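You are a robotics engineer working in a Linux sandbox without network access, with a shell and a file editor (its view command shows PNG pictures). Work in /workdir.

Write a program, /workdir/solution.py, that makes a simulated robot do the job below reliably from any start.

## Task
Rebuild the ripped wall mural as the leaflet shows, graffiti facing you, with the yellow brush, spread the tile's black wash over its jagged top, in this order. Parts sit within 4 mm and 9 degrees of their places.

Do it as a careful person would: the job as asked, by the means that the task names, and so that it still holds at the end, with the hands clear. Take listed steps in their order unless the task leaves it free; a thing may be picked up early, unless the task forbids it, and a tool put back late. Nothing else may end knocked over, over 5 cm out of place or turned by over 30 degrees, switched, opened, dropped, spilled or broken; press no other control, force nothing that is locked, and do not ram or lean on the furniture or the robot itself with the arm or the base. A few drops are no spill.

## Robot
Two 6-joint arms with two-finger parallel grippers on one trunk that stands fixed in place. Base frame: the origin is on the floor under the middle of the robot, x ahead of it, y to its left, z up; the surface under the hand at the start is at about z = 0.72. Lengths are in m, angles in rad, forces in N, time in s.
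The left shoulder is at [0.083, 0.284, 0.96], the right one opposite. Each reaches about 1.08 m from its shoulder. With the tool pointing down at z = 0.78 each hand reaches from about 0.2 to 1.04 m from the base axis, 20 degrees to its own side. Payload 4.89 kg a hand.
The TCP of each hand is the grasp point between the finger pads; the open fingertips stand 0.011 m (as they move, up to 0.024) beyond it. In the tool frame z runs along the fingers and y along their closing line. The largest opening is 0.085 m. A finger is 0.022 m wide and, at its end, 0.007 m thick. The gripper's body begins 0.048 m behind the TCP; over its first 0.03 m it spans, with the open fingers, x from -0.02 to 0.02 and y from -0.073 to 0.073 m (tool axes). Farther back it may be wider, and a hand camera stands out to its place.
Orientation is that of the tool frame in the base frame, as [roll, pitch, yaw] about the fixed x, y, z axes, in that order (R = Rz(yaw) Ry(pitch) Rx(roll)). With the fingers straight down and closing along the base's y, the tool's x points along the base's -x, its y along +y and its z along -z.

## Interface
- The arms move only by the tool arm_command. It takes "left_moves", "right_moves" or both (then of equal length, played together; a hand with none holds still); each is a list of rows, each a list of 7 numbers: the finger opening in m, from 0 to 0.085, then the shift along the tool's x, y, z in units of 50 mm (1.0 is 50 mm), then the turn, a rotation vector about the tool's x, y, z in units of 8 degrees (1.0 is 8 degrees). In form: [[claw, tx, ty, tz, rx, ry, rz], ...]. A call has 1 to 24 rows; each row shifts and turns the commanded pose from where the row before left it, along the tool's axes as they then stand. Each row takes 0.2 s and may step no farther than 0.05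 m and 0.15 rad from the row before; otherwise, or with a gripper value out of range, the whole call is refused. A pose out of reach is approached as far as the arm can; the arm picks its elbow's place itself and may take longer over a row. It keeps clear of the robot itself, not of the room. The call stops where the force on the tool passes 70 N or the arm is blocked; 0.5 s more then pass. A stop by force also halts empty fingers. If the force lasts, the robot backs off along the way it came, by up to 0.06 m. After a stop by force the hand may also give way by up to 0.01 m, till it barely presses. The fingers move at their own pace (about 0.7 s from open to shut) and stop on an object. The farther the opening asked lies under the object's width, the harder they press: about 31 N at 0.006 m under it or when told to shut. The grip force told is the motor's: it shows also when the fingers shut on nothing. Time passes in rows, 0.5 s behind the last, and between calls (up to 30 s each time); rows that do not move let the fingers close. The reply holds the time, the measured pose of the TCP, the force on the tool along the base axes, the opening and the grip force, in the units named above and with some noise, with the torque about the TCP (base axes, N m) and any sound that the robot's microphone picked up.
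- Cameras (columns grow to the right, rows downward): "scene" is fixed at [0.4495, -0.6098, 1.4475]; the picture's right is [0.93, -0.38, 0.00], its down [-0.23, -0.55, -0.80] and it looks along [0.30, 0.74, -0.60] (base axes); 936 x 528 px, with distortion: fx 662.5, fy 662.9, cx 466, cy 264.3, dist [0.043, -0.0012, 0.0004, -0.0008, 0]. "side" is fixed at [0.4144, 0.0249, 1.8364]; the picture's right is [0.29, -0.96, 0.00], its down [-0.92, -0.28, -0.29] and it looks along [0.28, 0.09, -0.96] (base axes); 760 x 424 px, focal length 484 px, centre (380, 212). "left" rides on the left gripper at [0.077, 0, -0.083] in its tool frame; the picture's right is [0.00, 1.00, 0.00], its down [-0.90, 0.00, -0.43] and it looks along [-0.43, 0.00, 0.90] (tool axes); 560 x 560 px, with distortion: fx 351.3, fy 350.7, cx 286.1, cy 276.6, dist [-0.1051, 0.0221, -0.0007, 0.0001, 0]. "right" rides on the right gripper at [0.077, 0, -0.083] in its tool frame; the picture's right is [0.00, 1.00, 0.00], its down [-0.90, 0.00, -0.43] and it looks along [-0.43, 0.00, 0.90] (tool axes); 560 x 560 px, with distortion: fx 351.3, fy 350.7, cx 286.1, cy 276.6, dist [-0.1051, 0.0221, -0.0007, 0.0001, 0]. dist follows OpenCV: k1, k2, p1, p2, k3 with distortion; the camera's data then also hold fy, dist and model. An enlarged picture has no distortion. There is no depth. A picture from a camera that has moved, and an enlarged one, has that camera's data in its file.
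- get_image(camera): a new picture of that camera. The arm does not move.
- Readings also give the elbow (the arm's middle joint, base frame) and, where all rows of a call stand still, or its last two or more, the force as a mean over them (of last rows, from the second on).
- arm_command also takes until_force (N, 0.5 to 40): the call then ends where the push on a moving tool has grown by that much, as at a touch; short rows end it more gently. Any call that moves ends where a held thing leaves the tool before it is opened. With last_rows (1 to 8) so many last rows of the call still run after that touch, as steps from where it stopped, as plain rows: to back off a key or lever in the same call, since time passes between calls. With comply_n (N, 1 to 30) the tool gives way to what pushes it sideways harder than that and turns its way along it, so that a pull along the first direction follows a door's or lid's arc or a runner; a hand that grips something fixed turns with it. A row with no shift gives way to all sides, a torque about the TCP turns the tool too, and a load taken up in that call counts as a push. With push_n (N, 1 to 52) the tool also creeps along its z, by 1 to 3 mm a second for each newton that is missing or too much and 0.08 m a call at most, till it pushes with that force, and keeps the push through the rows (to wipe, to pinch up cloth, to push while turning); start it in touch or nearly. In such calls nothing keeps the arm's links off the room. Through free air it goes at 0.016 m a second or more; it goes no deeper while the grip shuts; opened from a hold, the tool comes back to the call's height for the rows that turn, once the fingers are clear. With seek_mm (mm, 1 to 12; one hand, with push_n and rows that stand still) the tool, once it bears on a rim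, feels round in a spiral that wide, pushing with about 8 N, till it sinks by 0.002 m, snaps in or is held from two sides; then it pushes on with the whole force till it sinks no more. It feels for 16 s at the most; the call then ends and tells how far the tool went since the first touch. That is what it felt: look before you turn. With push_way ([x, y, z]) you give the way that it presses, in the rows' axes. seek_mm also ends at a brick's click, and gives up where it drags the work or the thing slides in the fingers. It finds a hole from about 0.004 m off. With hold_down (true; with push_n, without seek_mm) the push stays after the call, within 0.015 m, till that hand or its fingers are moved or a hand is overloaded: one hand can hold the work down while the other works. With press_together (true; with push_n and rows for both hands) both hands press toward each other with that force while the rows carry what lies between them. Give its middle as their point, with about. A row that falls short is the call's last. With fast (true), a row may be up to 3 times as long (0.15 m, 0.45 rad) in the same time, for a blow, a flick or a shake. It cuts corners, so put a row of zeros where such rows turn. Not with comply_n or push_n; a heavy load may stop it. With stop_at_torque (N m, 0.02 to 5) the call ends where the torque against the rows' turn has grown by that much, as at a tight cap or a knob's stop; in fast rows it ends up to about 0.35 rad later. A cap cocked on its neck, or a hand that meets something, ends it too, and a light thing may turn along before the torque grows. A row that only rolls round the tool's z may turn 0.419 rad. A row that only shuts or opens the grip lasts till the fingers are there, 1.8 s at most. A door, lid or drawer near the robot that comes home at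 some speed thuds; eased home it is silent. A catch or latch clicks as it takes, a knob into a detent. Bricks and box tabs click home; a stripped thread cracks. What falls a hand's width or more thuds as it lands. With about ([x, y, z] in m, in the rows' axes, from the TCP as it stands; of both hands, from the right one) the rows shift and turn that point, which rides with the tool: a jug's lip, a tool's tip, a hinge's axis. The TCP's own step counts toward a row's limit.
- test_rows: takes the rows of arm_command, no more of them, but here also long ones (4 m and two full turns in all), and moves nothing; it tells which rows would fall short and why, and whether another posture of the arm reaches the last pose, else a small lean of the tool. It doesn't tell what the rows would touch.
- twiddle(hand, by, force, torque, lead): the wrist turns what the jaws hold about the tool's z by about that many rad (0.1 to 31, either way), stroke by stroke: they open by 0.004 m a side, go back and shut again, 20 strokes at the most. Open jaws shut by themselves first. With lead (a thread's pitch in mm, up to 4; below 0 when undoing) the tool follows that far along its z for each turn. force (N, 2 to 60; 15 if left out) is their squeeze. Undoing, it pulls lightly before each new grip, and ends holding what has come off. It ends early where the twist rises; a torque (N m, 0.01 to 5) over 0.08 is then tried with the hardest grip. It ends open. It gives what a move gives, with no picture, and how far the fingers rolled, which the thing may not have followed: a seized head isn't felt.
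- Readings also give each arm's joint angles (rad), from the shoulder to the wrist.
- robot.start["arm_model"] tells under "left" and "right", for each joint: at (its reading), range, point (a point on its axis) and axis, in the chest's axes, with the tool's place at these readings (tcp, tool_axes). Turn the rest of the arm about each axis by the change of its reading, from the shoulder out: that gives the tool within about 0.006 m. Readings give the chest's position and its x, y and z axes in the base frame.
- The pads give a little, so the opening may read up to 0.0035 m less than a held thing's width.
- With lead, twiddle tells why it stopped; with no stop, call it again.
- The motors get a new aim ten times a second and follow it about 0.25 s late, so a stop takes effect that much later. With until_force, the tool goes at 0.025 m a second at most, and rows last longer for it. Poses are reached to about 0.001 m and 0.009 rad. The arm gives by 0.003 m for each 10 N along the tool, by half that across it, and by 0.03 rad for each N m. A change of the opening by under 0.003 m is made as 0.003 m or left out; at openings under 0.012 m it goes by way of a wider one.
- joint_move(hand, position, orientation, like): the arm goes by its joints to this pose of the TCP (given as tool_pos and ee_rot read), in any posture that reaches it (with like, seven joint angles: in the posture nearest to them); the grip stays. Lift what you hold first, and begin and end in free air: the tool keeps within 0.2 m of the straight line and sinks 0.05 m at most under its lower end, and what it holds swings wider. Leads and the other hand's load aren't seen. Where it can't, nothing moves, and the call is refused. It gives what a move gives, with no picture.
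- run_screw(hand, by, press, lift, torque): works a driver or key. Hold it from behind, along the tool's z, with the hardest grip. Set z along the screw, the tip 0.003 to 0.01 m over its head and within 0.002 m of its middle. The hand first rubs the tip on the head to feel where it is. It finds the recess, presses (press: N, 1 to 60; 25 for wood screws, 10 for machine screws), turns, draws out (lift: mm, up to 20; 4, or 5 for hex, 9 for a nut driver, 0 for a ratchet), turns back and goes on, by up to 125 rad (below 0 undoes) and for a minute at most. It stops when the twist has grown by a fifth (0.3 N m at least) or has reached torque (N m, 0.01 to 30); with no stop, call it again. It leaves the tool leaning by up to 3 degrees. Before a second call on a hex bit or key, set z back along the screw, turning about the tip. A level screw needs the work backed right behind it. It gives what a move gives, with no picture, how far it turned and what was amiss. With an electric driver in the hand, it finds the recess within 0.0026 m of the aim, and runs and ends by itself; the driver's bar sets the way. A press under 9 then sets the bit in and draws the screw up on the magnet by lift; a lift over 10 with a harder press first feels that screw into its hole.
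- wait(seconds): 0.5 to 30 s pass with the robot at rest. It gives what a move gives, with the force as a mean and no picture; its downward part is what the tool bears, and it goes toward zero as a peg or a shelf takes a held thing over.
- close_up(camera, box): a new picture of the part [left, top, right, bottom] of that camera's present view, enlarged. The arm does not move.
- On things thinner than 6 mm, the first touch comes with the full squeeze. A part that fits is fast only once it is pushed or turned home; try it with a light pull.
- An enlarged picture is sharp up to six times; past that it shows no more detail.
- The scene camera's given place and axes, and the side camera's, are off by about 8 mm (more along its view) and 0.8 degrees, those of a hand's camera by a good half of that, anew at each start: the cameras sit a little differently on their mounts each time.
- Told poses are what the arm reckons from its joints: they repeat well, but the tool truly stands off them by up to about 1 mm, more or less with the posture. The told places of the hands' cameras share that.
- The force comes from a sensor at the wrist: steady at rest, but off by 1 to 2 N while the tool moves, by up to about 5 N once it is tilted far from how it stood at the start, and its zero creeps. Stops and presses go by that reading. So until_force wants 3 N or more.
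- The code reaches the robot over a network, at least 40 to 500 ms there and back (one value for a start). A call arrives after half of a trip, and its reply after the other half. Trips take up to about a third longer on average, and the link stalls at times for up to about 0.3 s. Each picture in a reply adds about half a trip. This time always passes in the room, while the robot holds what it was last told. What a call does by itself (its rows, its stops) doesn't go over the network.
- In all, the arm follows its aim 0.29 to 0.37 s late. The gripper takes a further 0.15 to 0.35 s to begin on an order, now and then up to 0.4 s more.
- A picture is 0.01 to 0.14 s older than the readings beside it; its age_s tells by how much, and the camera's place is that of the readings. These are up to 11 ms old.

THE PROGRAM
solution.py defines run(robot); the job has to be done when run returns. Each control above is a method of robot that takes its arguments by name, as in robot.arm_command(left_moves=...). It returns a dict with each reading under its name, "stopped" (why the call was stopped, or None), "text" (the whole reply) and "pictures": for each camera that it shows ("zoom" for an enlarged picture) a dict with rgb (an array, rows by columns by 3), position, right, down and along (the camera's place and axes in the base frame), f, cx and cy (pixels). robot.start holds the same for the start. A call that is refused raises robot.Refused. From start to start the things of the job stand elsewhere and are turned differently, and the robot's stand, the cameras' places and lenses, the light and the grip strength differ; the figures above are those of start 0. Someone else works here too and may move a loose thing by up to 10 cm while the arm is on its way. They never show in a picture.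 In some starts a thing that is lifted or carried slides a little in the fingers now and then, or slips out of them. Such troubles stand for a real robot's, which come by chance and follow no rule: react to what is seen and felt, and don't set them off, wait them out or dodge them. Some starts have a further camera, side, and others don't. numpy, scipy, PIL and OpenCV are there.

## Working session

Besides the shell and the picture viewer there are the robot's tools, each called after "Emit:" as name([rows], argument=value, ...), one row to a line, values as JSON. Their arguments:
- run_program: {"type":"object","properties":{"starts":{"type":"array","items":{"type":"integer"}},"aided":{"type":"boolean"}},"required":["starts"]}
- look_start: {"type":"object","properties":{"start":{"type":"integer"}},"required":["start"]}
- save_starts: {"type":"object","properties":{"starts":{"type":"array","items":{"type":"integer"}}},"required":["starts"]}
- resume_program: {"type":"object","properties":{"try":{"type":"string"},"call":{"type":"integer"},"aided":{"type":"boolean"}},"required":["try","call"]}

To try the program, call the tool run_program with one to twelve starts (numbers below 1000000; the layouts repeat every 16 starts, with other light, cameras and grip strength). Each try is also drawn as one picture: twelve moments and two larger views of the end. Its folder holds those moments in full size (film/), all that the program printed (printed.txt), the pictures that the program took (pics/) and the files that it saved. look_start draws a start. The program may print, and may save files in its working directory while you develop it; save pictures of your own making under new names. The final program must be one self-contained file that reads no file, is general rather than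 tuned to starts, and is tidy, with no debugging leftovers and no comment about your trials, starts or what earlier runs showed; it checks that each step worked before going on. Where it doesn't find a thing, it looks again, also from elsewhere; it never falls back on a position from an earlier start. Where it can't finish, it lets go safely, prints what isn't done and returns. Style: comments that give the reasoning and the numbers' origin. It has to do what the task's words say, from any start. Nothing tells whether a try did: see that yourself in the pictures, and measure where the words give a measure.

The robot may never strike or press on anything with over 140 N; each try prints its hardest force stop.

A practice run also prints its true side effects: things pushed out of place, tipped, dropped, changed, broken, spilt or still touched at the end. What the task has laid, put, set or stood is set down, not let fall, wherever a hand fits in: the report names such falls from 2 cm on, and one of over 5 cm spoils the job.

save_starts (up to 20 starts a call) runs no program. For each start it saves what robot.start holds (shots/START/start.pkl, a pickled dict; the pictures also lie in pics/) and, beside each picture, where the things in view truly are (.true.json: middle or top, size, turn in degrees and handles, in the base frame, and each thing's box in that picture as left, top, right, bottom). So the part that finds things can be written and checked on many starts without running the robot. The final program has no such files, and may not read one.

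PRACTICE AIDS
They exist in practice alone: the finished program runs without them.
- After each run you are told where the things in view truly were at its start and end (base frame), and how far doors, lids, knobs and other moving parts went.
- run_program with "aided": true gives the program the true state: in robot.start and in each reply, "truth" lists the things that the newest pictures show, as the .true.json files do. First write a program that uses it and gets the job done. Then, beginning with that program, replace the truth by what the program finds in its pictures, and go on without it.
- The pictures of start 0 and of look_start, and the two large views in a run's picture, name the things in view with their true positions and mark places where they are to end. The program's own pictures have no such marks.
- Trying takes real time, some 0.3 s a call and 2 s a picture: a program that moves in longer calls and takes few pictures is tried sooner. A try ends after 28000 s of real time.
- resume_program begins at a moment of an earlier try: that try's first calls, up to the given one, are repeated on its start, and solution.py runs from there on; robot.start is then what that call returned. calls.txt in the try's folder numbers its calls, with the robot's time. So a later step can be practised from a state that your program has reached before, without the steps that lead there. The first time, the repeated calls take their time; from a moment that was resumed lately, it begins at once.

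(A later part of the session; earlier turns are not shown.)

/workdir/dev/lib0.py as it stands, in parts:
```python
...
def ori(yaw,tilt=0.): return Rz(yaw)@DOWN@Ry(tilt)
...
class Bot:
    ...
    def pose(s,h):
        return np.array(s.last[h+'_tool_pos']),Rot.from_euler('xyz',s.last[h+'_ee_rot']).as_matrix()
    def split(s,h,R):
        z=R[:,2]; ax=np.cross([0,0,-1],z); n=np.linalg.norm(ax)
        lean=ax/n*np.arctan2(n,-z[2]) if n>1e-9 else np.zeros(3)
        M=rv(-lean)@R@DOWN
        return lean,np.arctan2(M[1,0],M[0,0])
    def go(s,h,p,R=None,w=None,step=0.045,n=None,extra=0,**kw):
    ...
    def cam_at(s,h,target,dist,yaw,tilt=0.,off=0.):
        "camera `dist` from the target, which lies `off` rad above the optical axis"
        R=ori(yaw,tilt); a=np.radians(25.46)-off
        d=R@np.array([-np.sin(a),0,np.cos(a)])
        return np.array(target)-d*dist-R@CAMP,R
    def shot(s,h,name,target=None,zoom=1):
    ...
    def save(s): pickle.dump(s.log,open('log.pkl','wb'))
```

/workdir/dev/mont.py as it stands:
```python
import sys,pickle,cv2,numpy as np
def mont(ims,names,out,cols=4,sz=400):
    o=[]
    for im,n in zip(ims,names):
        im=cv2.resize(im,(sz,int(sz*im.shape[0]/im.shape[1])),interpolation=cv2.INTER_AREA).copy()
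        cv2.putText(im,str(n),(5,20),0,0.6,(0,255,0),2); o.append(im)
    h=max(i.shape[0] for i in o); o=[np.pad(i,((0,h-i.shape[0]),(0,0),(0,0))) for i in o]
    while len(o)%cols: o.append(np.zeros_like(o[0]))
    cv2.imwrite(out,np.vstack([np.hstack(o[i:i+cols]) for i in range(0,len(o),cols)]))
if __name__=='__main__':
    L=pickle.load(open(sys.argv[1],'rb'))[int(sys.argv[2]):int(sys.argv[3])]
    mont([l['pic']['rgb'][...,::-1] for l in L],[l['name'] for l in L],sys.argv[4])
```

View /workdir/pics/a.png

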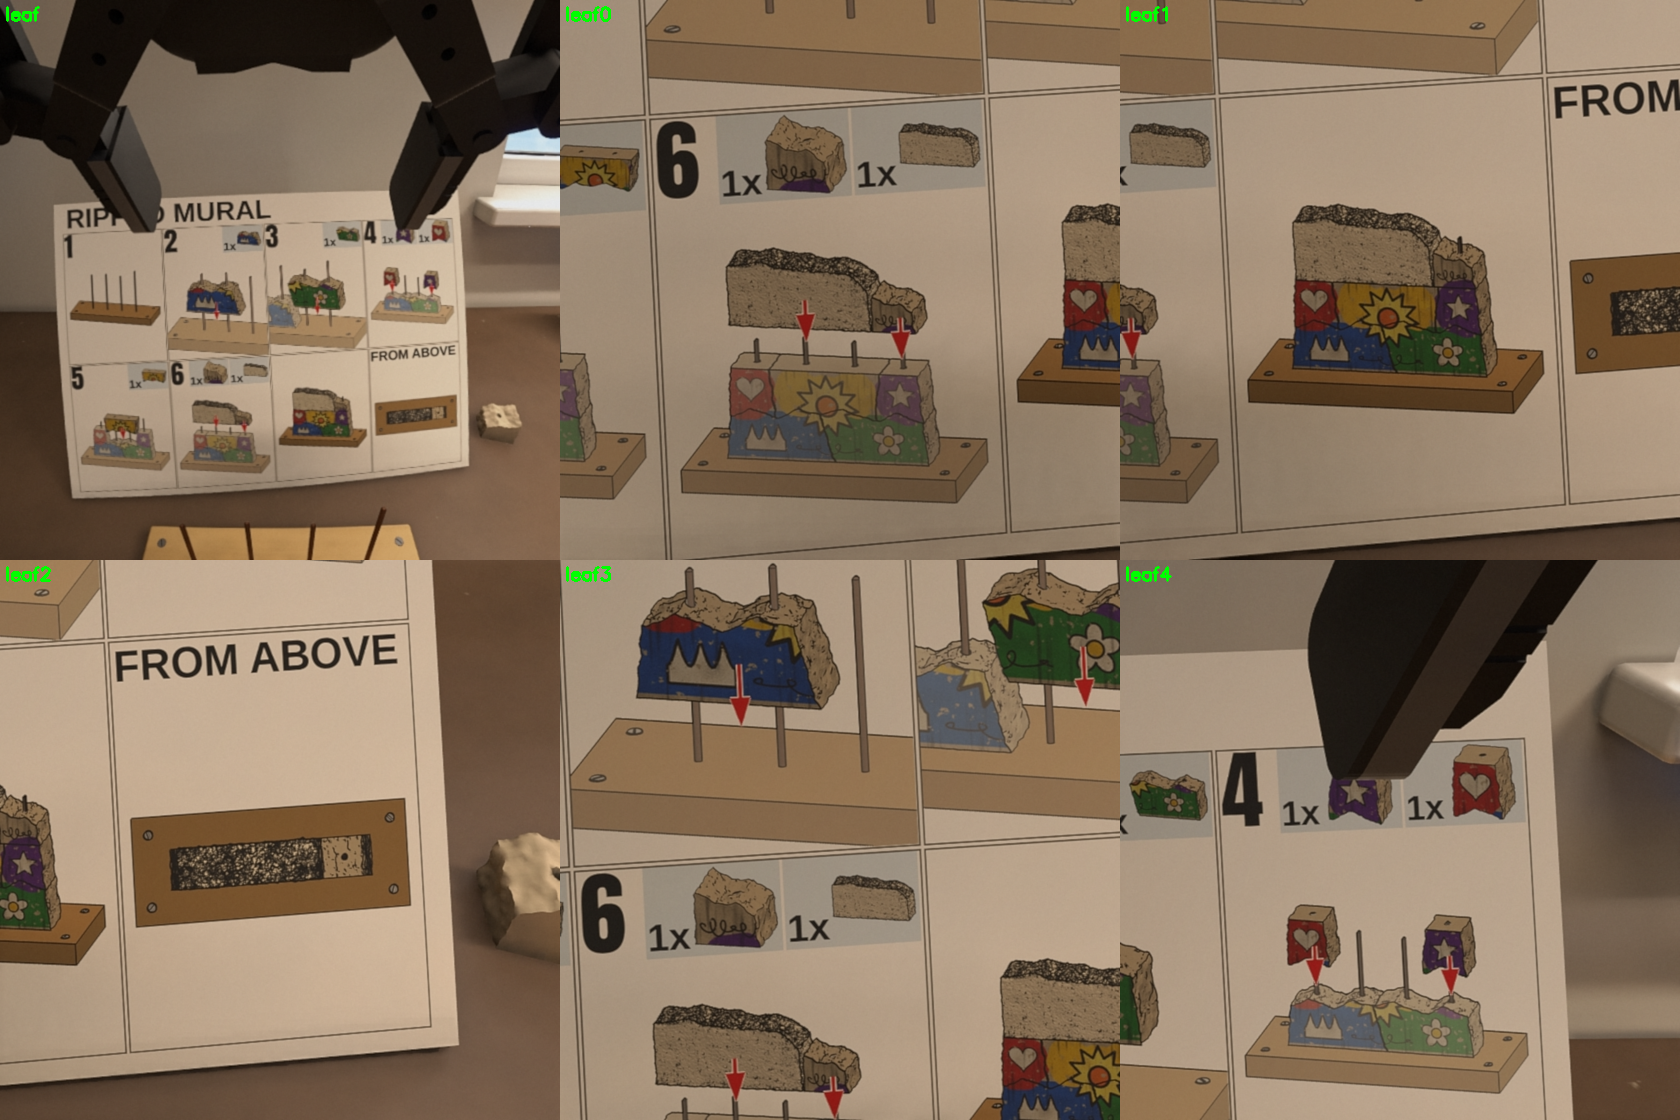

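View /workdir/pics/b.png

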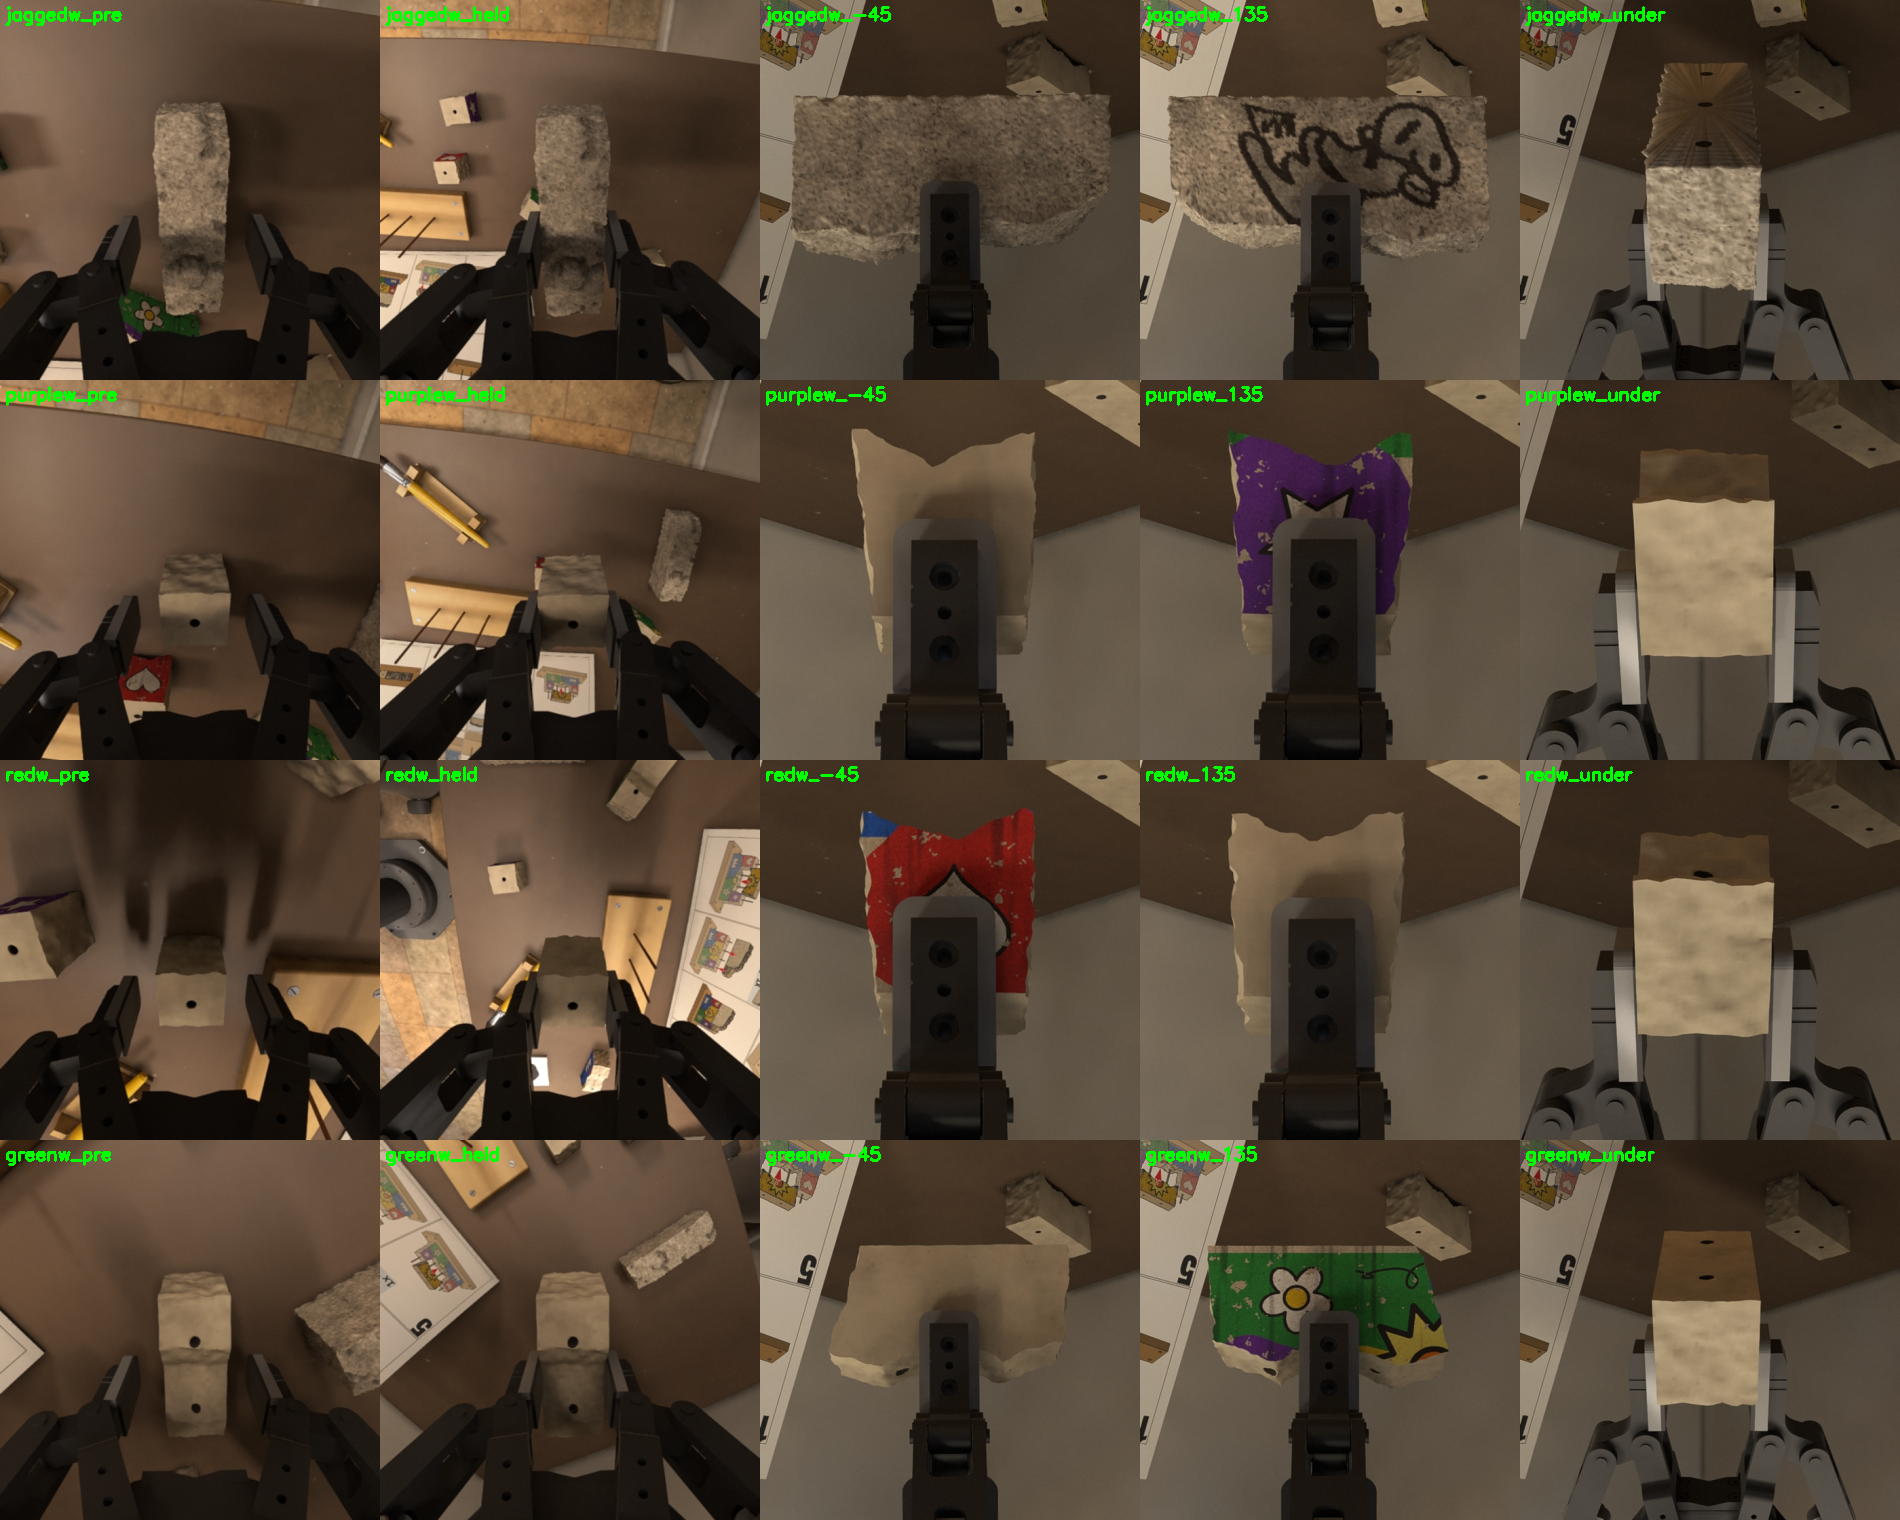

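```bash
cd /workdir; cat > dev/ex3.py <<'E'
def run(robot):
    b=Bot(robot); h='left'
    def rows(rs,**kw):
        b.last=robot.arm_command(left_moves=[[b.w[h],*[float(x)/50 for x in r],0,0,0] for r in rs],**kw); l=b.last
        print('  rows',rs[0],len(rs),l['left_tool_pos'],l['left_ee_rot'],l['left_contact_force'],l['left_torque'],l['left_gripper_width'],l['t'],(l['stopped'] or '')[:90])
    def settle(p,R):
        for i in range(5):
            b.go(h,p,R,extra=1)
            if np.abs(b.pose(h)[0]-p).max()<0.00025: break
    b.go('right',[0.5,-0.3,1.0],ori(0))
    po,Ro=b.cam_at('right',[0.82,0.05,0.83],0.38,np.radians(15),np.radians(-50),0.16)
    b.go('right',po,Ro)
    b.shot('right','rods',[0.82,0.07,0.8],2.5)
    b.shot('right','rods2',[0.82,0.03,0.84],6)
    yaw=np.radians(-119.3); c=np.array([0.7982,0.32725,0]); ex=np.array([np.cos(yaw),np.sin(yaw),0])
    g=c-0.013*ex+[0,0,0.72+0.057]
    b.go(h,g+[0,0,0.1],ori(yaw),w=0.055)
    for ax in range(3):
        for sg in (1,1,1,1,1,1,-1,-1,-1,-1,-1,-1):
            r=[0,0,0]; r[ax]=0.3*sg; rows([r])
    b.go(h,g+[0,0,0.03],ori(yaw)); settle(g,ori(yaw))
    b.go(h,g,ori(yaw),w=0,extra=4)
    p,R=b.pose(h); loc=R.T@(c+[0,0,0.72]-p); loc[1]=0
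    b.go(h,g+[0,0,0.17],ori(yaw))
    R=ori(-np.pi/2)
    for dx,dy in [(0,0),(1,0),(2,0),(3,0),(0,1),(0,2),(0,3),(0,-2),(-2,0),(0,0)]:
        t=np.array([0.8205+dx/1000,0.0285+dy/1000,0.864])-R@loc
        print('=== offset',dx,dy)
        b.go(h,t,R); settle(t,R)
        rows([[0,0,1.5]]*24,until_force=5)
        b.shot('right',f'ins{dx}_{dy}',[0.82,0.03,0.85],4)
        if (dx,dy)!=(0,0): rows([[0,0,-5]]*3)
    rows([[0,0,5]]*20,until_force=6)
    b.shot('right',f'down',[0.82,0.03,0.8],3)
    b.go(h,b.pose(h)[0],R,w=0.055,extra=3)
    b.go(h,b.pose(h)[0]+[0,0,0.15],R)
    b.shot('right',f'done',[0.82,0.03,0.8],3)
    b.save()
E
cat dev/lib0.py dev/ex3.py > solution.py
```

```text
(no output)
```

Emit:
run_program(starts=[0], aided=true)

```text
start 0: the program ran to its end; ended at 171 s after 136 calls; force stops 0; side effects: none; picture: runs/005_start0/film.png
truly, at the start (base frame, m): blue wall piece middle [0.794, -0.175, 0.743], turned -102.0 degrees; green wall piece middle [0.799, 0.329, 0.744], turned -120.0 degrees; red wall piece middle [0.727, 0.179, 0.741], turned -86.0 degrees; purple wall piece middle [0.641, 0.205, 0.741], turned -171.0 degrees; yellow wall piece middle [0.891, 0.487, 0.741], turned 83.0 degrees; small wall piece middle [0.977, -0.193, 0.736], turned 72.0 degrees; jagged wall top middle [0.67, 0.357, 0.748], turned 4.0 degrees; yellow brush middle [0.642, 0.015, 0.744], turned -125.0 degrees; wash tile middle [0.65, -0.2, 0.724], turned -87.0 degrees; brush rest middle [0.648, 0.023, 0.732], turned -125.0 degrees; mould plate middle [0.71, -0.342, 0.75], turned -90.0 degrees; mould plate middle [0.71, -0.386, 0.75], turned -90.0 degrees
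truly, at the end (base frame, m): blue wall piece middle [0.794, -0.175, 0.743], turned -102.0 degrees; green wall piece middle [0.82, 0.03, 0.764], turned -90.0 degrees; red wall piece middle [0.727, 0.179, 0.741], turned -86.0 degrees; purple wall piece middle [0.641, 0.205, 0.741], turned -171.0 degrees; yellow wall piece middle [0.891, 0.487, 0.741], turned 83.0 degrees; small wall piece middle [0.977, -0.193, 0.736], turned 72.0 degrees; jagged wall top middle [0.67, 0.357, 0.748], turned 4.0 degrees; yellow brush middle [0.642, 0.015, 0.744], turned -125.0 degrees; leaflet middle [1.007, 0.081, 0.853], turned -85.0 degrees; brush rest middle [0.648, 0.023, 0.732], turned -125.0 degrees; wash tile middle [0.65, -0.2, 0.724], turned -87.0 degrees
t [0.8205 0.039  0.921 ] err mm [-0.8 -0.4  0.5] rot [0.002  0.0016 0.0042] F [-0.5, -0.2, 0.3] w 0.0341  t 135.5
  rows [0, 0, 1.5] 24 [0.8196, 0.0386, 0.9167] [-3.14, 0.0, 1.575] [-0.4, -0.5, 2.3] [0.02, -0.03, 0.01] 0.0341 137.4 stopped in row 7 (left hand): the force on the tool changed by as much as was asked; the c
  rows [0, 0, -5] 3 [0.8198, 0.0388, 0.9314] [-3.14, -0.002, 1.575] [-0.2, -0.1, -0.4] [0.02, -0.05, 0.0] 0.0341 138.9 
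=== offset -2 0
go left [0.8185 0.041  0.921 ] err mm [-0.4  0.5  0.5] rot [-0.002  -0.0036 -0.0038] F [-0.2, -0.8, 0.6] w 0.0341  t 139.8
go left [0.8185 0.041  0.921 ] err mm [ 0.6 -0.  -0.7] rot [-0.     -0.0036 -0.0018] F [-0.4, -0.2, 0.6] w 0.0341  t 141.0
go left [0.8185 0.041  0.921 ] err mm [-0.4 -0.8  0.3] rot [0.004  0.0056 0.0072] F [0.1, -0.5, 0.5] w 0.0341  t 142.2
go left [0.8185 0.041  0.921 ] err mm [-0.2  0.1  0.2] rot [-0.     -0.0036 -0.0018] F [0.0, -0.2, 0.6] w 0.0341  t 143.3
  rows [0, 0, 1.5] 24 [0.8191, 0.0414, 0.8853] [3.138, 0.0, 1.569] [0.7, -0.5, 0.2] [0.07, 0.02, 0.01] 0.0341 148.9 
  rows [0, 0, -5] 3 [0.8193, 0.0415, 0.9] [3.138, 0.0, 1.569] [-0.4, -0.5, -0.4] [0.08, -0.06, -0.01] 0.0341 150.3 
=== offset 0 0
go left [0.8205 0.041  0.921 ] err mm [-0.9  0.3 -0. ] rot [-0.004   0.0056 -0.0018] F [-0.2, -0.4, -0.3] w 0.0341  t 151.5
go left [0.8205 0.041  0.921 ] err mm [ 0.3 -0.2 -0.1] rot [ 0.005  -0.0016 -0.0018] F [0.0, -0.1, 0.5] w 0.0341  t 152.7
go left [0.8205 0.041  0.921 ] err mm [ 0.3 -0.2  0.3] rot [-0.003   0.0016 -0.0018] F [-0.1, -0.6, -0.2] w 0.0341  t 153.8
go left [0.8205 0.041  0.921 ] err mm [ 0.3 -0.2  0.3] rot [-0.003   0.0016 -0.0018] F [-0.1, -0.4, 0.1] w 0.0341  t 155.0
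go left [0.8205 0.041  0.921 ] err mm [-0.4 -0.1 -0.2] rot [ 0.006  -0.0016  0.0072] F [-0.2, 0.0, -0.1] w 0.0341  t 156.1
go left [0.8205 0.041  0.921 ] err mm [-0.4  0.1 -0.3] rot [-0.005  -0.0046 -0.0018] F [0.0, -0.6, -0.2] w 0.0341  t 157.3
  rows [0, 0, 1.5] 24 [0.8203, 0.0413, 0.885] [3.137, 0.005, 1.569] [-0.7, 0.5, 1.2] [-0.06, -0.1, 0.02] 0.0341 162.9 
  rows [0, 0, 5] 20 [0.8203, 0.041, 0.797] [3.135, 0.006, 1.569] [0.2, -0.3, 1.0] [0.04, 0.01, -0.01] 0.0341 167.6 stopped in row 20 (left hand): the force on the tool changed by as much as was asked; the 
go left [0.8203 0.041  0.797 ] err mm [0.1 0.  0. ] rot [-0.002   0.0016 -0.0018] F [0.0, -0.3, 0.6] w 0.0553  t 169.2
go left [0.8204 0.041  0.947 ] err mm [ 0.8 -1.3 -0.2] rot [ 0.007   0.0016 -0.0018] F [-0.2, -0.2, 0.3] w 0.0553  t 170.8
```

```bash
cd /workdir; cut -c1-150 runs/005_start0/printed.txt | sed -n '4,18p;28,200p' | grep -av '\[0, 0, -5' | awk '/^go left \[0.8[12]/{l=$0;next} {if(l)print l; l=""; print}'; python3 - <<'E'
import sys; sys.path.insert(0,'dev')
from mont import *
L=pickle.load(open('runs/005_start0/log.pkl','rb'))
L=[L[i] for i in (0,1,2,5,8,-3,-2,-1)]
mont([l['pic']['rgb'][::-1,::-1,::-1] for l in L],[l['name'] for l in L],'pics/a.png',4,450)
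E
```

```text
  rows [0.3, 0, 0] 1 [0.8044, 0.3386, 0.8774] [3.14, 0.003, 1.065] [-0.4, -0.3, 0.9] [0.04, -0.06, 0.01] 0.0553 9.3 
  rows [0.3, 0, 0] 1 [0.8044, 0.3386, 0.8774] [3.14, 0.003, 1.065] [-0.4, -0.1, 1.0] [0.01, -0.06, 0.01] 0.0553 10.2 
  rows [0.3, 0, 0] 1 [0.8049, 0.3397, 0.8771] [3.14, 0.003, 1.065] [-0.6, -0.2, 0.8] [0.02, -0.09, 0.01] 0.0553 11.2 
  rows [0.3, 0, 0] 1 [0.8049, 0.3397, 0.8772] [3.14, 0.003, 1.065] [-0.7, -0.2, 0.6] [0.01, -0.11, 0.01] 0.0553 12.1 
  rows [0.3, 0, 0] 1 [0.8049, 0.3397, 0.8772] [3.14, 0.003, 1.065] [-0.7, -0.2, 0.9] [0.03, -0.08, 0.01] 0.0553 13.1 
  rows [0.3, 0, 0] 1 [0.8053, 0.3405, 0.8773] [3.14, 0.003, 1.065] [-0.6, -0.2, 0.7] [0.02, -0.09, -0.01] 0.0553 14.1 
  rows [-0.3, 0, 0] 1 [0.8053, 0.3405, 0.8773] [3.14, 0.003, 1.065] [-0.7, -0.2, 1.0] [0.02, -0.1, -0.01] 0.0553 15.0 
  rows [-0.3, 0, 0] 1 [0.8048, 0.3396, 0.8773] [3.14, 0.003, 1.065] [-0.7, 0.4, 0.7] [-0.06, -0.1, 0.01] 0.0553 15.9 
  rows [-0.3, 0, 0] 1 [0.8048, 0.3397, 0.8773] [3.14, 0.003, 1.065] [-0.8, 0.4, 0.7] [-0.05, -0.11, 0.01] 0.0553 16.9 
  rows [-0.3, 0, 0] 1 [0.8048, 0.3397, 0.8773] [3.14, 0.003, 1.065] [-0.8, 0.1, 0.8] [-0.02, -0.12, 0.0] 0.0553 17.9 
  rows [-0.3, 0, 0] 1 [0.8043, 0.3387, 0.8774] [3.14, 0.003, 1.065] [-0.6, 0.2, 1.1] [-0.03, -0.07, 0.02] 0.0553 18.8 
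  rows [-0.3, 0, 0] 1 [0.8043, 0.3388, 0.8774] [3.14, 0.003, 1.065] [-0.5, 0.1, 1.1] [-0.02, -0.05, 0.03] 0.0553 19.8 
  rows [0, 0.3, 0] 1 [0.8043, 0.3388, 0.8774] [3.14, 0.003, 1.065] [-0.6, 0.1, 0.9] [-0.01, -0.07, 0.02] 0.0553 20.7 
  rows [0, 0.3, 0] 1 [0.8052, 0.3383, 0.8773] [3.14, 0.003, 1.065] [-0.5, 0.0, 0.9] [0.02, -0.05, 0.01] 0.0553 21.7 
  rows [0, 0.3, 0] 1 [0.8052, 0.3384, 0.8773] [3.14, 0.003, 1.065] [-0.4, 0.1, 0.8] [0.0, -0.04, 0.01] 0.0553 22.6 
  rows [0, 0, 0.3] 1 [0.8045, 0.3387, 0.8773] [3.14, 0.003, 1.065] [-0.3, -0.1, 0.6] [0.03, -0.03, -0.01] 0.0553 32.2 
  rows [0, 0, 0.3] 1 [0.8044, 0.3387, 0.8764] [3.14, 0.003, 1.065] [-0.8, -0.2, 0.9] [0.03, -0.11, 0.02] 0.0553 33.1 
  rows [0, 0, 0.3] 1 [0.8044, 0.3388, 0.8764] [3.14, 0.003, 1.065] [-0.5, -0.3, 1.0] [0.06, -0.06, 0.01] 0.0553 34.1 
  rows [0, 0, 0.3] 1 [0.8044, 0.3388, 0.8764] [3.14, 0.003, 1.065] [-0.7, -0.2, 0.8] [0.04, -0.09, 0.01] 0.0553 35.0 
  rows [0, 0, 0.3] 1 [0.8043, 0.3388, 0.8764] [3.14, 0.003, 1.065] [-0.5, -0.3, 0.9] [0.06, -0.06, 0.01] 0.0553 36.0 
  rows [0, 0, 0.3] 1 [0.8046, 0.3388, 0.8753] [3.14, 0.003, 1.065] [-0.2, -0.3, 0.8] [0.05, -0.03, 0.0] 0.0553 37.0 
  rows [0, 0, -0.3] 1 [0.8046, 0.3388, 0.8754] [3.14, 0.003, 1.065] [-0.3, -0.3, 0.7] [0.05, -0.02, 0.01] 0.0553 37.9 
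  rows [0, 0, -0.3] 1 [0.8044, 0.3386, 0.8766] [3.14, 0.003, 1.065] [-0.5, -0.5, 0.4] [0.07, -0.08, 0.0] 0.0553 38.9 
  rows [0, 0, -0.3] 1 [0.8044, 0.3386, 0.8765] [3.14, 0.003, 1.065] [-0.5, -0.2, 0.4] [0.04, -0.06, 0.01] 0.0553 39.8 
  rows [0, 0, -0.3] 1 [0.8044, 0.3386, 0.8765] [3.14, 0.003, 1.065] [-0.6, -0.6, 0.5] [0.07, -0.09, 0.01] 0.0553 40.8 
  rows [0, 0, -0.3] 1 [0.8044, 0.3387, 0.8775] [3.14, 0.003, 1.065] [-0.3, -0.6, 0.3] [0.08, -0.04, 0.0] 0.0553 41.7 
  rows [0, 0, -0.3] 1 [0.8044, 0.3387, 0.8775] [3.14, 0.003, 1.065] [-0.4, -0.7, 0.2] [0.1, -0.03, 0.01] 0.0553 42.7 
go left [0.8046 0.3386 0.807 ] err mm [0.4 0.3 0. ] rot [ 0.0046 -0.0019 -0.0034] F [-0.5, -0.1, 0.5] w 0.0553  t 43.8
go left [0.8046 0.3386 0.777 ] err mm [ 0.2 -0.4  0. ] rot [-0.0034  0.0001 -0.0034] F [-0.1, 0.0, 1.3] w 0.0553  t 45.0
go left [0.8046 0.3386 0.777 ] err mm [-0.9  0.   0.1] rot [-0.0043  0.0006  0.0056] F [-0.4, -0.5, 1.0] w 0.0553  t 46.1
go left [0.8046 0.3386 0.777 ] err mm [ 0.2 -0.4  0. ] rot [ 0.0036 -0.0038 -0.0034] F [-0.6, -0.1, 1.1] w 0.0553  t 47.3
go left [0.8046 0.3386 0.777 ] err mm [ 0.5  0.8 -0.2] rot [-0.0002  0.0077 -0.0034] F [-0.3, -0.5, 0.6] w 0.0553  t 48.4
go left [0.8046 0.3386 0.777 ] err mm [ 0.  -0.3  0.1] rot [ 0.0045 -0.0043  0.0056] F [-0.1, -0.5, 0.5] w 0.0553  t 49.6
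go left [0.8046 0.3386 0.777 ] err mm [-1.   0.1  0. ] rot [-0.0035 -0.0022 -0.0004] F [-0.2, -0.3, 0.9] w 0.0341  t 51.4
go left [0.8046 0.3386 0.947 ] err mm [ 0.4 -0.4 -0.4] rot [ 0.0013  0.0023 -0.0004] F [-0.4, -0.4, -0.3] w 0.0341  t 52.9
=== offset 0 0
go left [0.8205 0.041  0.921 ] err mm [0.1 1.1 0.3] rot [ 0.     -0.0056  0.0032] F [-0.4, -0.3, 0.2] w 0.0341  t 60.9
  rows [0, 0, 1.5] 24 [0.8207, 0.0416, 0.8849] [3.14, 0.0, 1.573] [-3.2, 0.6, 1.7] [0.06, 0.05, -0.09] 0.0341 66.5 
=== offset 1 0
go left [0.8215 0.041  0.921 ] err mm [ 0.1 -0.6  0.3] rot [ 0.002  -0.0016  0.0022] F [-0.2, -0.2, 0.7] w 0.0341  t 73.3
  rows [0, 0, 1.5] 24 [0.8209, 0.0404, 0.8978] [3.138, 0.003, 1.569] [-1.8, 0.3, 1.4] [-0.11, -0.05, 0.0] 0.0341 77.5 stopped in row 18 (left hand): t
=== offset 2 0
go left [0.8225 0.041  0.921 ] err mm [ 0.  -0.2 -0.2] rot [ 0.      0.0016 -0.0018] F [-0.2, -0.1, 0.0] w 0.0341  t 81.1
  rows [0, 0, 1.5] 24 [0.8226, 0.0412, 0.9168] [-3.14, 0.0, 1.569] [-0.3, -0.5, 1.9] [0.05, -0.02, 0.0] 0.0341 83.0 stopped in row 7 (left hand): the 
=== offset 3 0
go left [0.8235 0.041  0.921 ] err mm [-0.7  0.3  0.6] rot [-0.007  -0.0056 -0.0048] F [-0.4, -0.2, 0.1] w 0.0341  t 91.2
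  rows [0, 0, 1.5] 24 [0.8227, 0.0413, 0.9165] [3.136, 0.007, 1.566] [-0.4, -0.4, 2.4] [-0.04, -0.07, 0.0] 0.0341 93.2 stopped in row 7 (left hand): t
=== offset 0 1
go left [0.8205 0.042  0.921 ] err mm [0.2 0.2 0.3] rot [ 0.005  -0.0006  0.0032] F [-0.4, -0.4, 0.5] w 0.0341  t 101.4
  rows [0, 0, 1.5] 24 [0.8207, 0.0419, 0.8858] [3.141, 0.0, 1.573] [-2.2, -2.8, 2.4] [-0.05, -0.01, -0.06] 0.0341 107.0 
=== offset 0 2
go left [0.8205 0.043  0.921 ] err mm [ 0.5  0.5 -0.1] rot [0.004  0.0016 0.0032] F [-0.6, 0.0, 0.1] w 0.0341  t 115.2
  rows [0, 0, 1.5] 24 [0.8212, 0.0433, 0.9169] [-3.142, 0.0, 1.574] [-0.6, 0.4, 1.2] [-0.04, -0.08, 0.01] 0.0341 117.0 stopped in row 6 (left hand): t
=== offset 0 3
go left [0.8205 0.044  0.921 ] err mm [-0.1  0.5 -0.1] rot [ 0.      0.0006 -0.0048] F [-0.7, -0.5, 0.3] w 0.0341  t 125.4
  rows [0, 0, 1.5] 24 [0.8206, 0.0443, 0.9165] [-3.141, 0.002, 1.566] [-0.4, -0.4, 2.3] [-0.01, -0.01, -0.02] 0.0341 127.3 stopped in row 7 (left hand
=== offset 0 -2
go left [0.8205 0.039  0.921 ] err mm [-0.8 -0.4  0.5] rot [0.002  0.0016 0.0042] F [-0.5, -0.2, 0.3] w 0.0341  t 135.5
  rows [0, 0, 1.5] 24 [0.8196, 0.0386, 0.9167] [-3.14, 0.0, 1.575] [-0.4, -0.5, 2.3] [0.02, -0.03, 0.01] 0.0341 137.4 stopped in row 7 (left hand): th
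=== offset -2 0
go left [0.8185 0.041  0.921 ] err mm [-0.2  0.1  0.2] rot [-0.     -0.0036 -0.0018] F [0.0, -0.2, 0.6] w 0.0341  t 143.3
  rows [0, 0, 1.5] 24 [0.8191, 0.0414, 0.8853] [3.138, 0.0, 1.569] [0.7, -0.5, 0.2] [0.07, 0.02, 0.01] 0.0341 148.9 
=== offset 0 0
go left [0.8205 0.041  0.921 ] err mm [-0.4  0.1 -0.3] rot [-0.005  -0.0046 -0.0018] F [0.0, -0.6, -0.2] w 0.0341  t 157.3
  rows [0, 0, 1.5] 24 [0.8203, 0.0413, 0.885] [3.137, 0.005, 1.569] [-0.7, 0.5, 1.2] [-0.06, -0.1, 0.02] 0.0341 162.9 
  rows [0, 0, 5] 20 [0.8203, 0.041, 0.797] [3.135, 0.006, 1.569] [0.2, -0.3, 1.0] [0.04, 0.01, -0.01] 0.0341 167.6 stopped in row 20 (left hand): the 
```

View /workdir/pics/a.png

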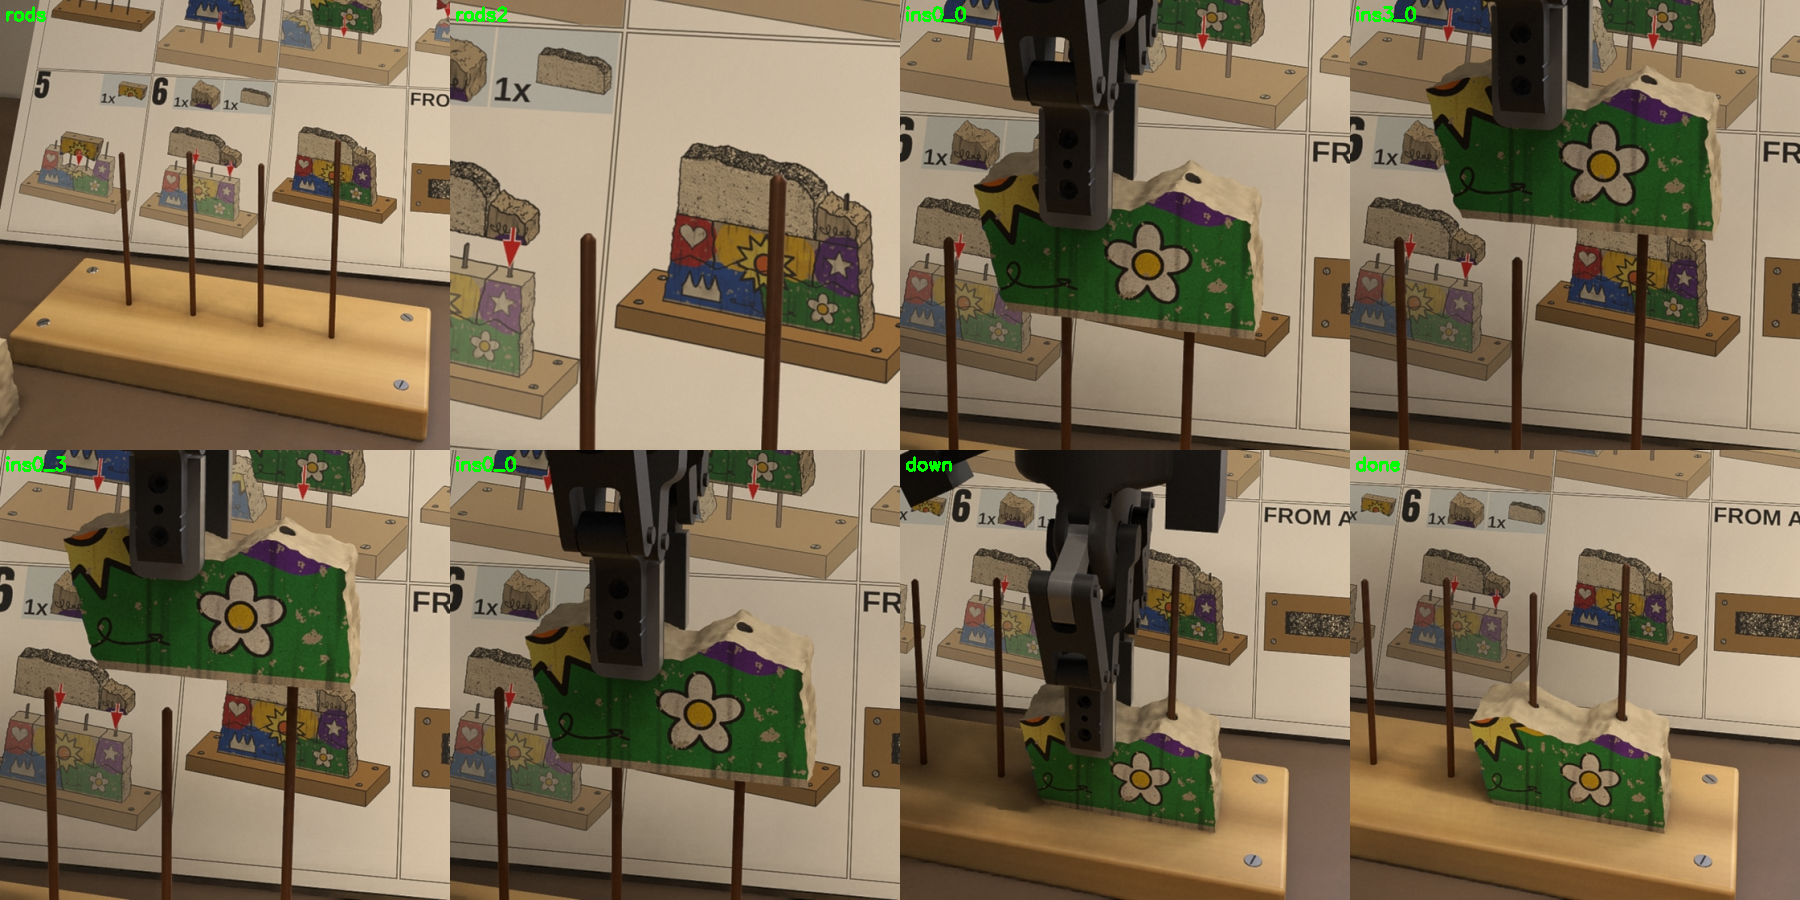

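```bash
cd /workdir; cat > dev/ex4.py <<'E'
def run(robot):
    b=Bot(robot); h='left'
    b.go('right',[0.5,-0.45,1.0],ori(0))
    yaw=np.radians(-125); c=np.array([0.642,0.015,0.744]); ex=np.array([np.cos(yaw),np.sin(yaw),0])
    R=ori(yaw,np.radians(-35)); pad=c-0.015*ex; g=pad-R[:,2]*0.014
    b.go(h,g+[0,0,0.15],R,w=0.04); b.go(h,g+[0,0,0.03],R); b.go(h,g,R,until_force=6)
    b.shot(h,'pre')
    b.go(h,g,R,w=0,extra=4)
    p,Rm=b.pose(h); tip=Rm.T@(c+0.095*ex-p); tip[1]=0
    b.go(h,g+[0,0,0.15],R); b.shot(h,'held')
    R=ori(np.radians(-90),np.radians(20))
    T=np.array([0.65,-0.2,0.728])
    po,Ro=b.cam_at('right',T,0.3,np.radians(50),np.radians(-35),0.16)
    b.go('right',po,Ro)
    b.go(h,T+[0,0,0.08]-R@tip,R)
    for dz in (0.01,0.003,0,-0.003,-0.006,-0.009):
        l=b.go(h,T+[0,0,dz]-R@tip,R,step=0.002,until_force=3); print(l['text'].split('left_tool')[0],l['left_torque'])
        b.shot('right',f'dip{dz}',T+[0,0,0.015],4)
        if l['stopped']: break
    p=b.pose(h)[0]
    b.go(h,p+[0,0.012,0],R,step=0.004);b.go(h,p+[0,-0.012,0],R,step=0.004);b.go(h,p,R,step=0.004)
    b.go(h,p+[0,0,0.02],R); b.shot('right',f'up',T+[0,0,0.015],4)
    b.go(h,p+[0,0,0.15],R); b.shot(h,'held2')
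    J=np.array([0.67,0.357,0.772])
    b.go('right',[0.45,-0.3,1.1],ori(0))
    R=ori(0,np.radians(20))
    b.go(h,J+[0.05,0,0.08]-R@tip,R)
    po,Ro=b.cam_at('right',J,0.45,np.radians(65),np.radians(-25),0.16)
    b.go('right',po,Ro)
    b.shot('right',f'j0',J,4)
    l=b.go(h,J+[0.05,0,-0.01]-R@tip,R,step=0.003,until_force=3)
    b.shot('right',f'j1',J,4)
    p=b.pose(h)[0]
    for i in range(1,5):
        b.go(h,p+[-0.025*i,0,0],R,step=0.004); b.shot('right',f'j{i+1}',J,4)
    b.go(h,b.pose(h)[0]+[0,0,0.08],R); b.shot('right',f'jend',J,4); b.shot(h,'held3')
    b.save()
E
cat dev/lib0.py dev/ex4.py > solution.py
```

```text
(no output)
```

Emit:
run_program(starts=[0], aided=true)

```text
start 0: the program ran to its end; ended at 71 s after 48 calls; force stops 0; side effects: none; picture: runs/006_start0/film.png
truly, at the start (base frame, m): blue wall piece middle [0.794, -0.175, 0.743], turned -102.0 degrees; green wall piece middle [0.799, 0.329, 0.744], turned -120.0 degrees; red wall piece middle [0.727, 0.179, 0.741], turned -86.0 degrees; purple wall piece middle [0.641, 0.205, 0.741], turned -171.0 degrees; yellow wall piece middle [0.891, 0.487, 0.741], turned 83.0 degrees; small wall piece middle [0.977, -0.193, 0.736], turned 72.0 degrees; jagged wall top middle [0.67, 0.357, 0.748], turned 4.0 degrees; yellow brush middle [0.642, 0.015, 0.744], turned -125.0 degrees; wash tile middle [0.65, -0.2, 0.724], turned -87.0 degrees; brush rest middle [0.648, 0.023, 0.732], turned -125.0 degrees; mould plate middle [0.71, -0.342, 0.75], turned -90.0 degrees; mould plate middle [0.71, -0.386, 0.75], turned -90.0 degrees
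truly, at the end (base frame, m): blue wall piece middle [0.794, -0.175, 0.743], turned -102.0 degrees; green wall piece middle [0.799, 0.329, 0.744], turned -120.0 degrees; red wall piece middle [0.727, 0.179, 0.741], turned -86.0 degrees; purple wall piece middle [0.641, 0.205, 0.741], turned -171.0 degrees; yellow wall piece middle [0.891, 0.487, 0.741], turned 83.0 degrees; small wall piece middle [0.977, -0.193, 0.736], turned 72.0 degrees; jagged wall top middle [0.67, 0.357, 0.748], turned 4.0 degrees; yellow brush middle [0.568, 0.357, 0.92], turned 0.0 degrees; brush rest middle [0.648, 0.023, 0.732], turned -125.0 degrees
] w 0.0127  t 28.5
t: 28.5
 [-0.11, 0.06, 0.05]
go left [ 0.65   -0.141   0.8343] err mm [-0.1 -0.9 -0.1] rot [ 0.0029 -0.0053 -0.0057] F [0.7, 0.4, -0.3] w 0.0127  t 30.3
t: 30.3
 [0.0, 0.1, 0.04]
go left [ 0.65   -0.141   0.8313] err mm [-0.2  1.   0. ] rot [-0.0021  0.0071  0.0048] F [0.9, 0.6, 0.6] w 0.0127  t 31.6
t: 31.6
 [-0.1, 0.09, 0.07]
go left [ 0.65   -0.141   0.8283] err mm [ 0.1 -0.3  0.9] rot [ 0.0019 -0.0034 -0.005 ] F [0.5, 1.8, 2.7] w 0.0127  t 32.9
t: 32.9
 [-0.13, 0.12, 0.03]
go left [ 0.65   -0.141   0.8253] err mm [-0.2 -0.4 -0.6] rot [-0.0051 -0.0004  0.0031] F [0.4, 1.2, 1.5] w 0.0127  t 34.1
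t: 34.1
 [-0.14, 0.11, 0.03]
go left [ 0.65   -0.141   0.8223] err mm [0.2 0.4 0.4] rot [ 0.0019 -0.0034  0.002 ] F [0.7, 1.2, 1.4] w 0.0127  t 35.4
t: 35.4
 [-0.06, 0.1, 0.06]
go left [ 0.6502 -0.1286  0.8227] err mm [-0.1  0.  -0.7] rot [ 0.006   0.0052 -0.0049] F [0.6, 0.2, -0.2] w 0.0127  t 37.0
go left [ 0.6502 -0.1526  0.8227] err mm [-0.5  0.   0.2] rot [-0.0051 -0.0004  0.0031] F [1.2, 1.0, -0.1] w 0.0127  t 39.2
go left [ 0.6502 -0.1406  0.8227] err mm [-0.2 -0.2  0.4] rot [ 0.0019 -0.0034 -0.005 ] F [1.4, 0.4, 0.3] w 0.0127  t 40.7
go left [ 0.6502 -0.1406  0.8427] err mm [-0.1 -0.1 -0.5] rot [0.0049 0.0034 0.0034] F [1.2, 0.4, -1.0] w 0.0127  t 41.7
go left [ 0.6502 -0.1406  0.9727] err mm [ 0.7  0.7 -0.2] rot [-0.0051 -0.0004  0.0031] F [1.2, 0.8, -0.7] w 0.0127  t 43.1
go right [ 0.45 -0.3   1.1 ] err mm [-1.1 -0.2 -0.5] rot [ 0.0016 -0.009  -0.0036] F [0.7, -0.1, 0.1] w 0.0852  t 46.2
go left [0.661  0.357  0.9553] err mm [1.3 0.4 0.4] rot [-0.0034  0.0019 -0.0064] F [-0.8, 0.3, 0.3] w 0.0127  t 49.9
go right [0.5888 0.1829 1.0674] err mm [-0.4  0.4 -1.3] rot [-0.0073  0.004   0.0034] F [0.5, -0.4, -0.7] w 0.0852  t 53.1
go left [0.661  0.357  0.8653] err mm [ 1.7  0.2 -1.8] rot [ 0.0015 -0.0001 -0.0011] F [-0.2, 0.4, 1.2] w 0.0127  t 60.9
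go left [0.6377 0.3572 0.8635] err mm [-0.6 -0.3 -0.1] rot [ 0.0015  0.0019 -0.001 ] F [0.0, 0.4, 0.5] w 0.0127  t 63.1
go left [0.6127 0.3572 0.8635] err mm [ 0.  -0.2  0. ] rot [ 0.0015 -0.0001  0.    ] F [-0.5, -0.1, 0.9] w 0.0127  t 65.4
go left [0.5877 0.3572 0.8635] err mm [-0.3 -0.6  0. ] rot [0.0015 0.0019 0.    ] F [-0.7, 0.3, 0.3] w 0.0127  t 67.6
go left [0.5627 0.3572 0.8635] err mm [-0.1  0.1  0.3] rot [-0.0015 -0.0071 -0.0011] F [0.4, 0.6, 0.6] w 0.0127  t 69.9
go left [0.5626 0.3573 0.9438] err mm [ 0.5 -0.2  0. ] rot [-0.0034 -0.0001  0.0048] F [-0.8, 0.4, -0.1] w 0.0127  t 71.1
```

```bash
cd /workdir; python3 - <<'E'
import sys; sys.path.insert(0,'dev')
from mont import *
L=pickle.load(open('runs/006_start0/log.pkl','rb'))
mont([l['pic']['rgb'][::-1,::-1,::-1] for l in L],[l['name'] for l in L],'pics/a.png',5,380)
E
```

```text
(no output)
```

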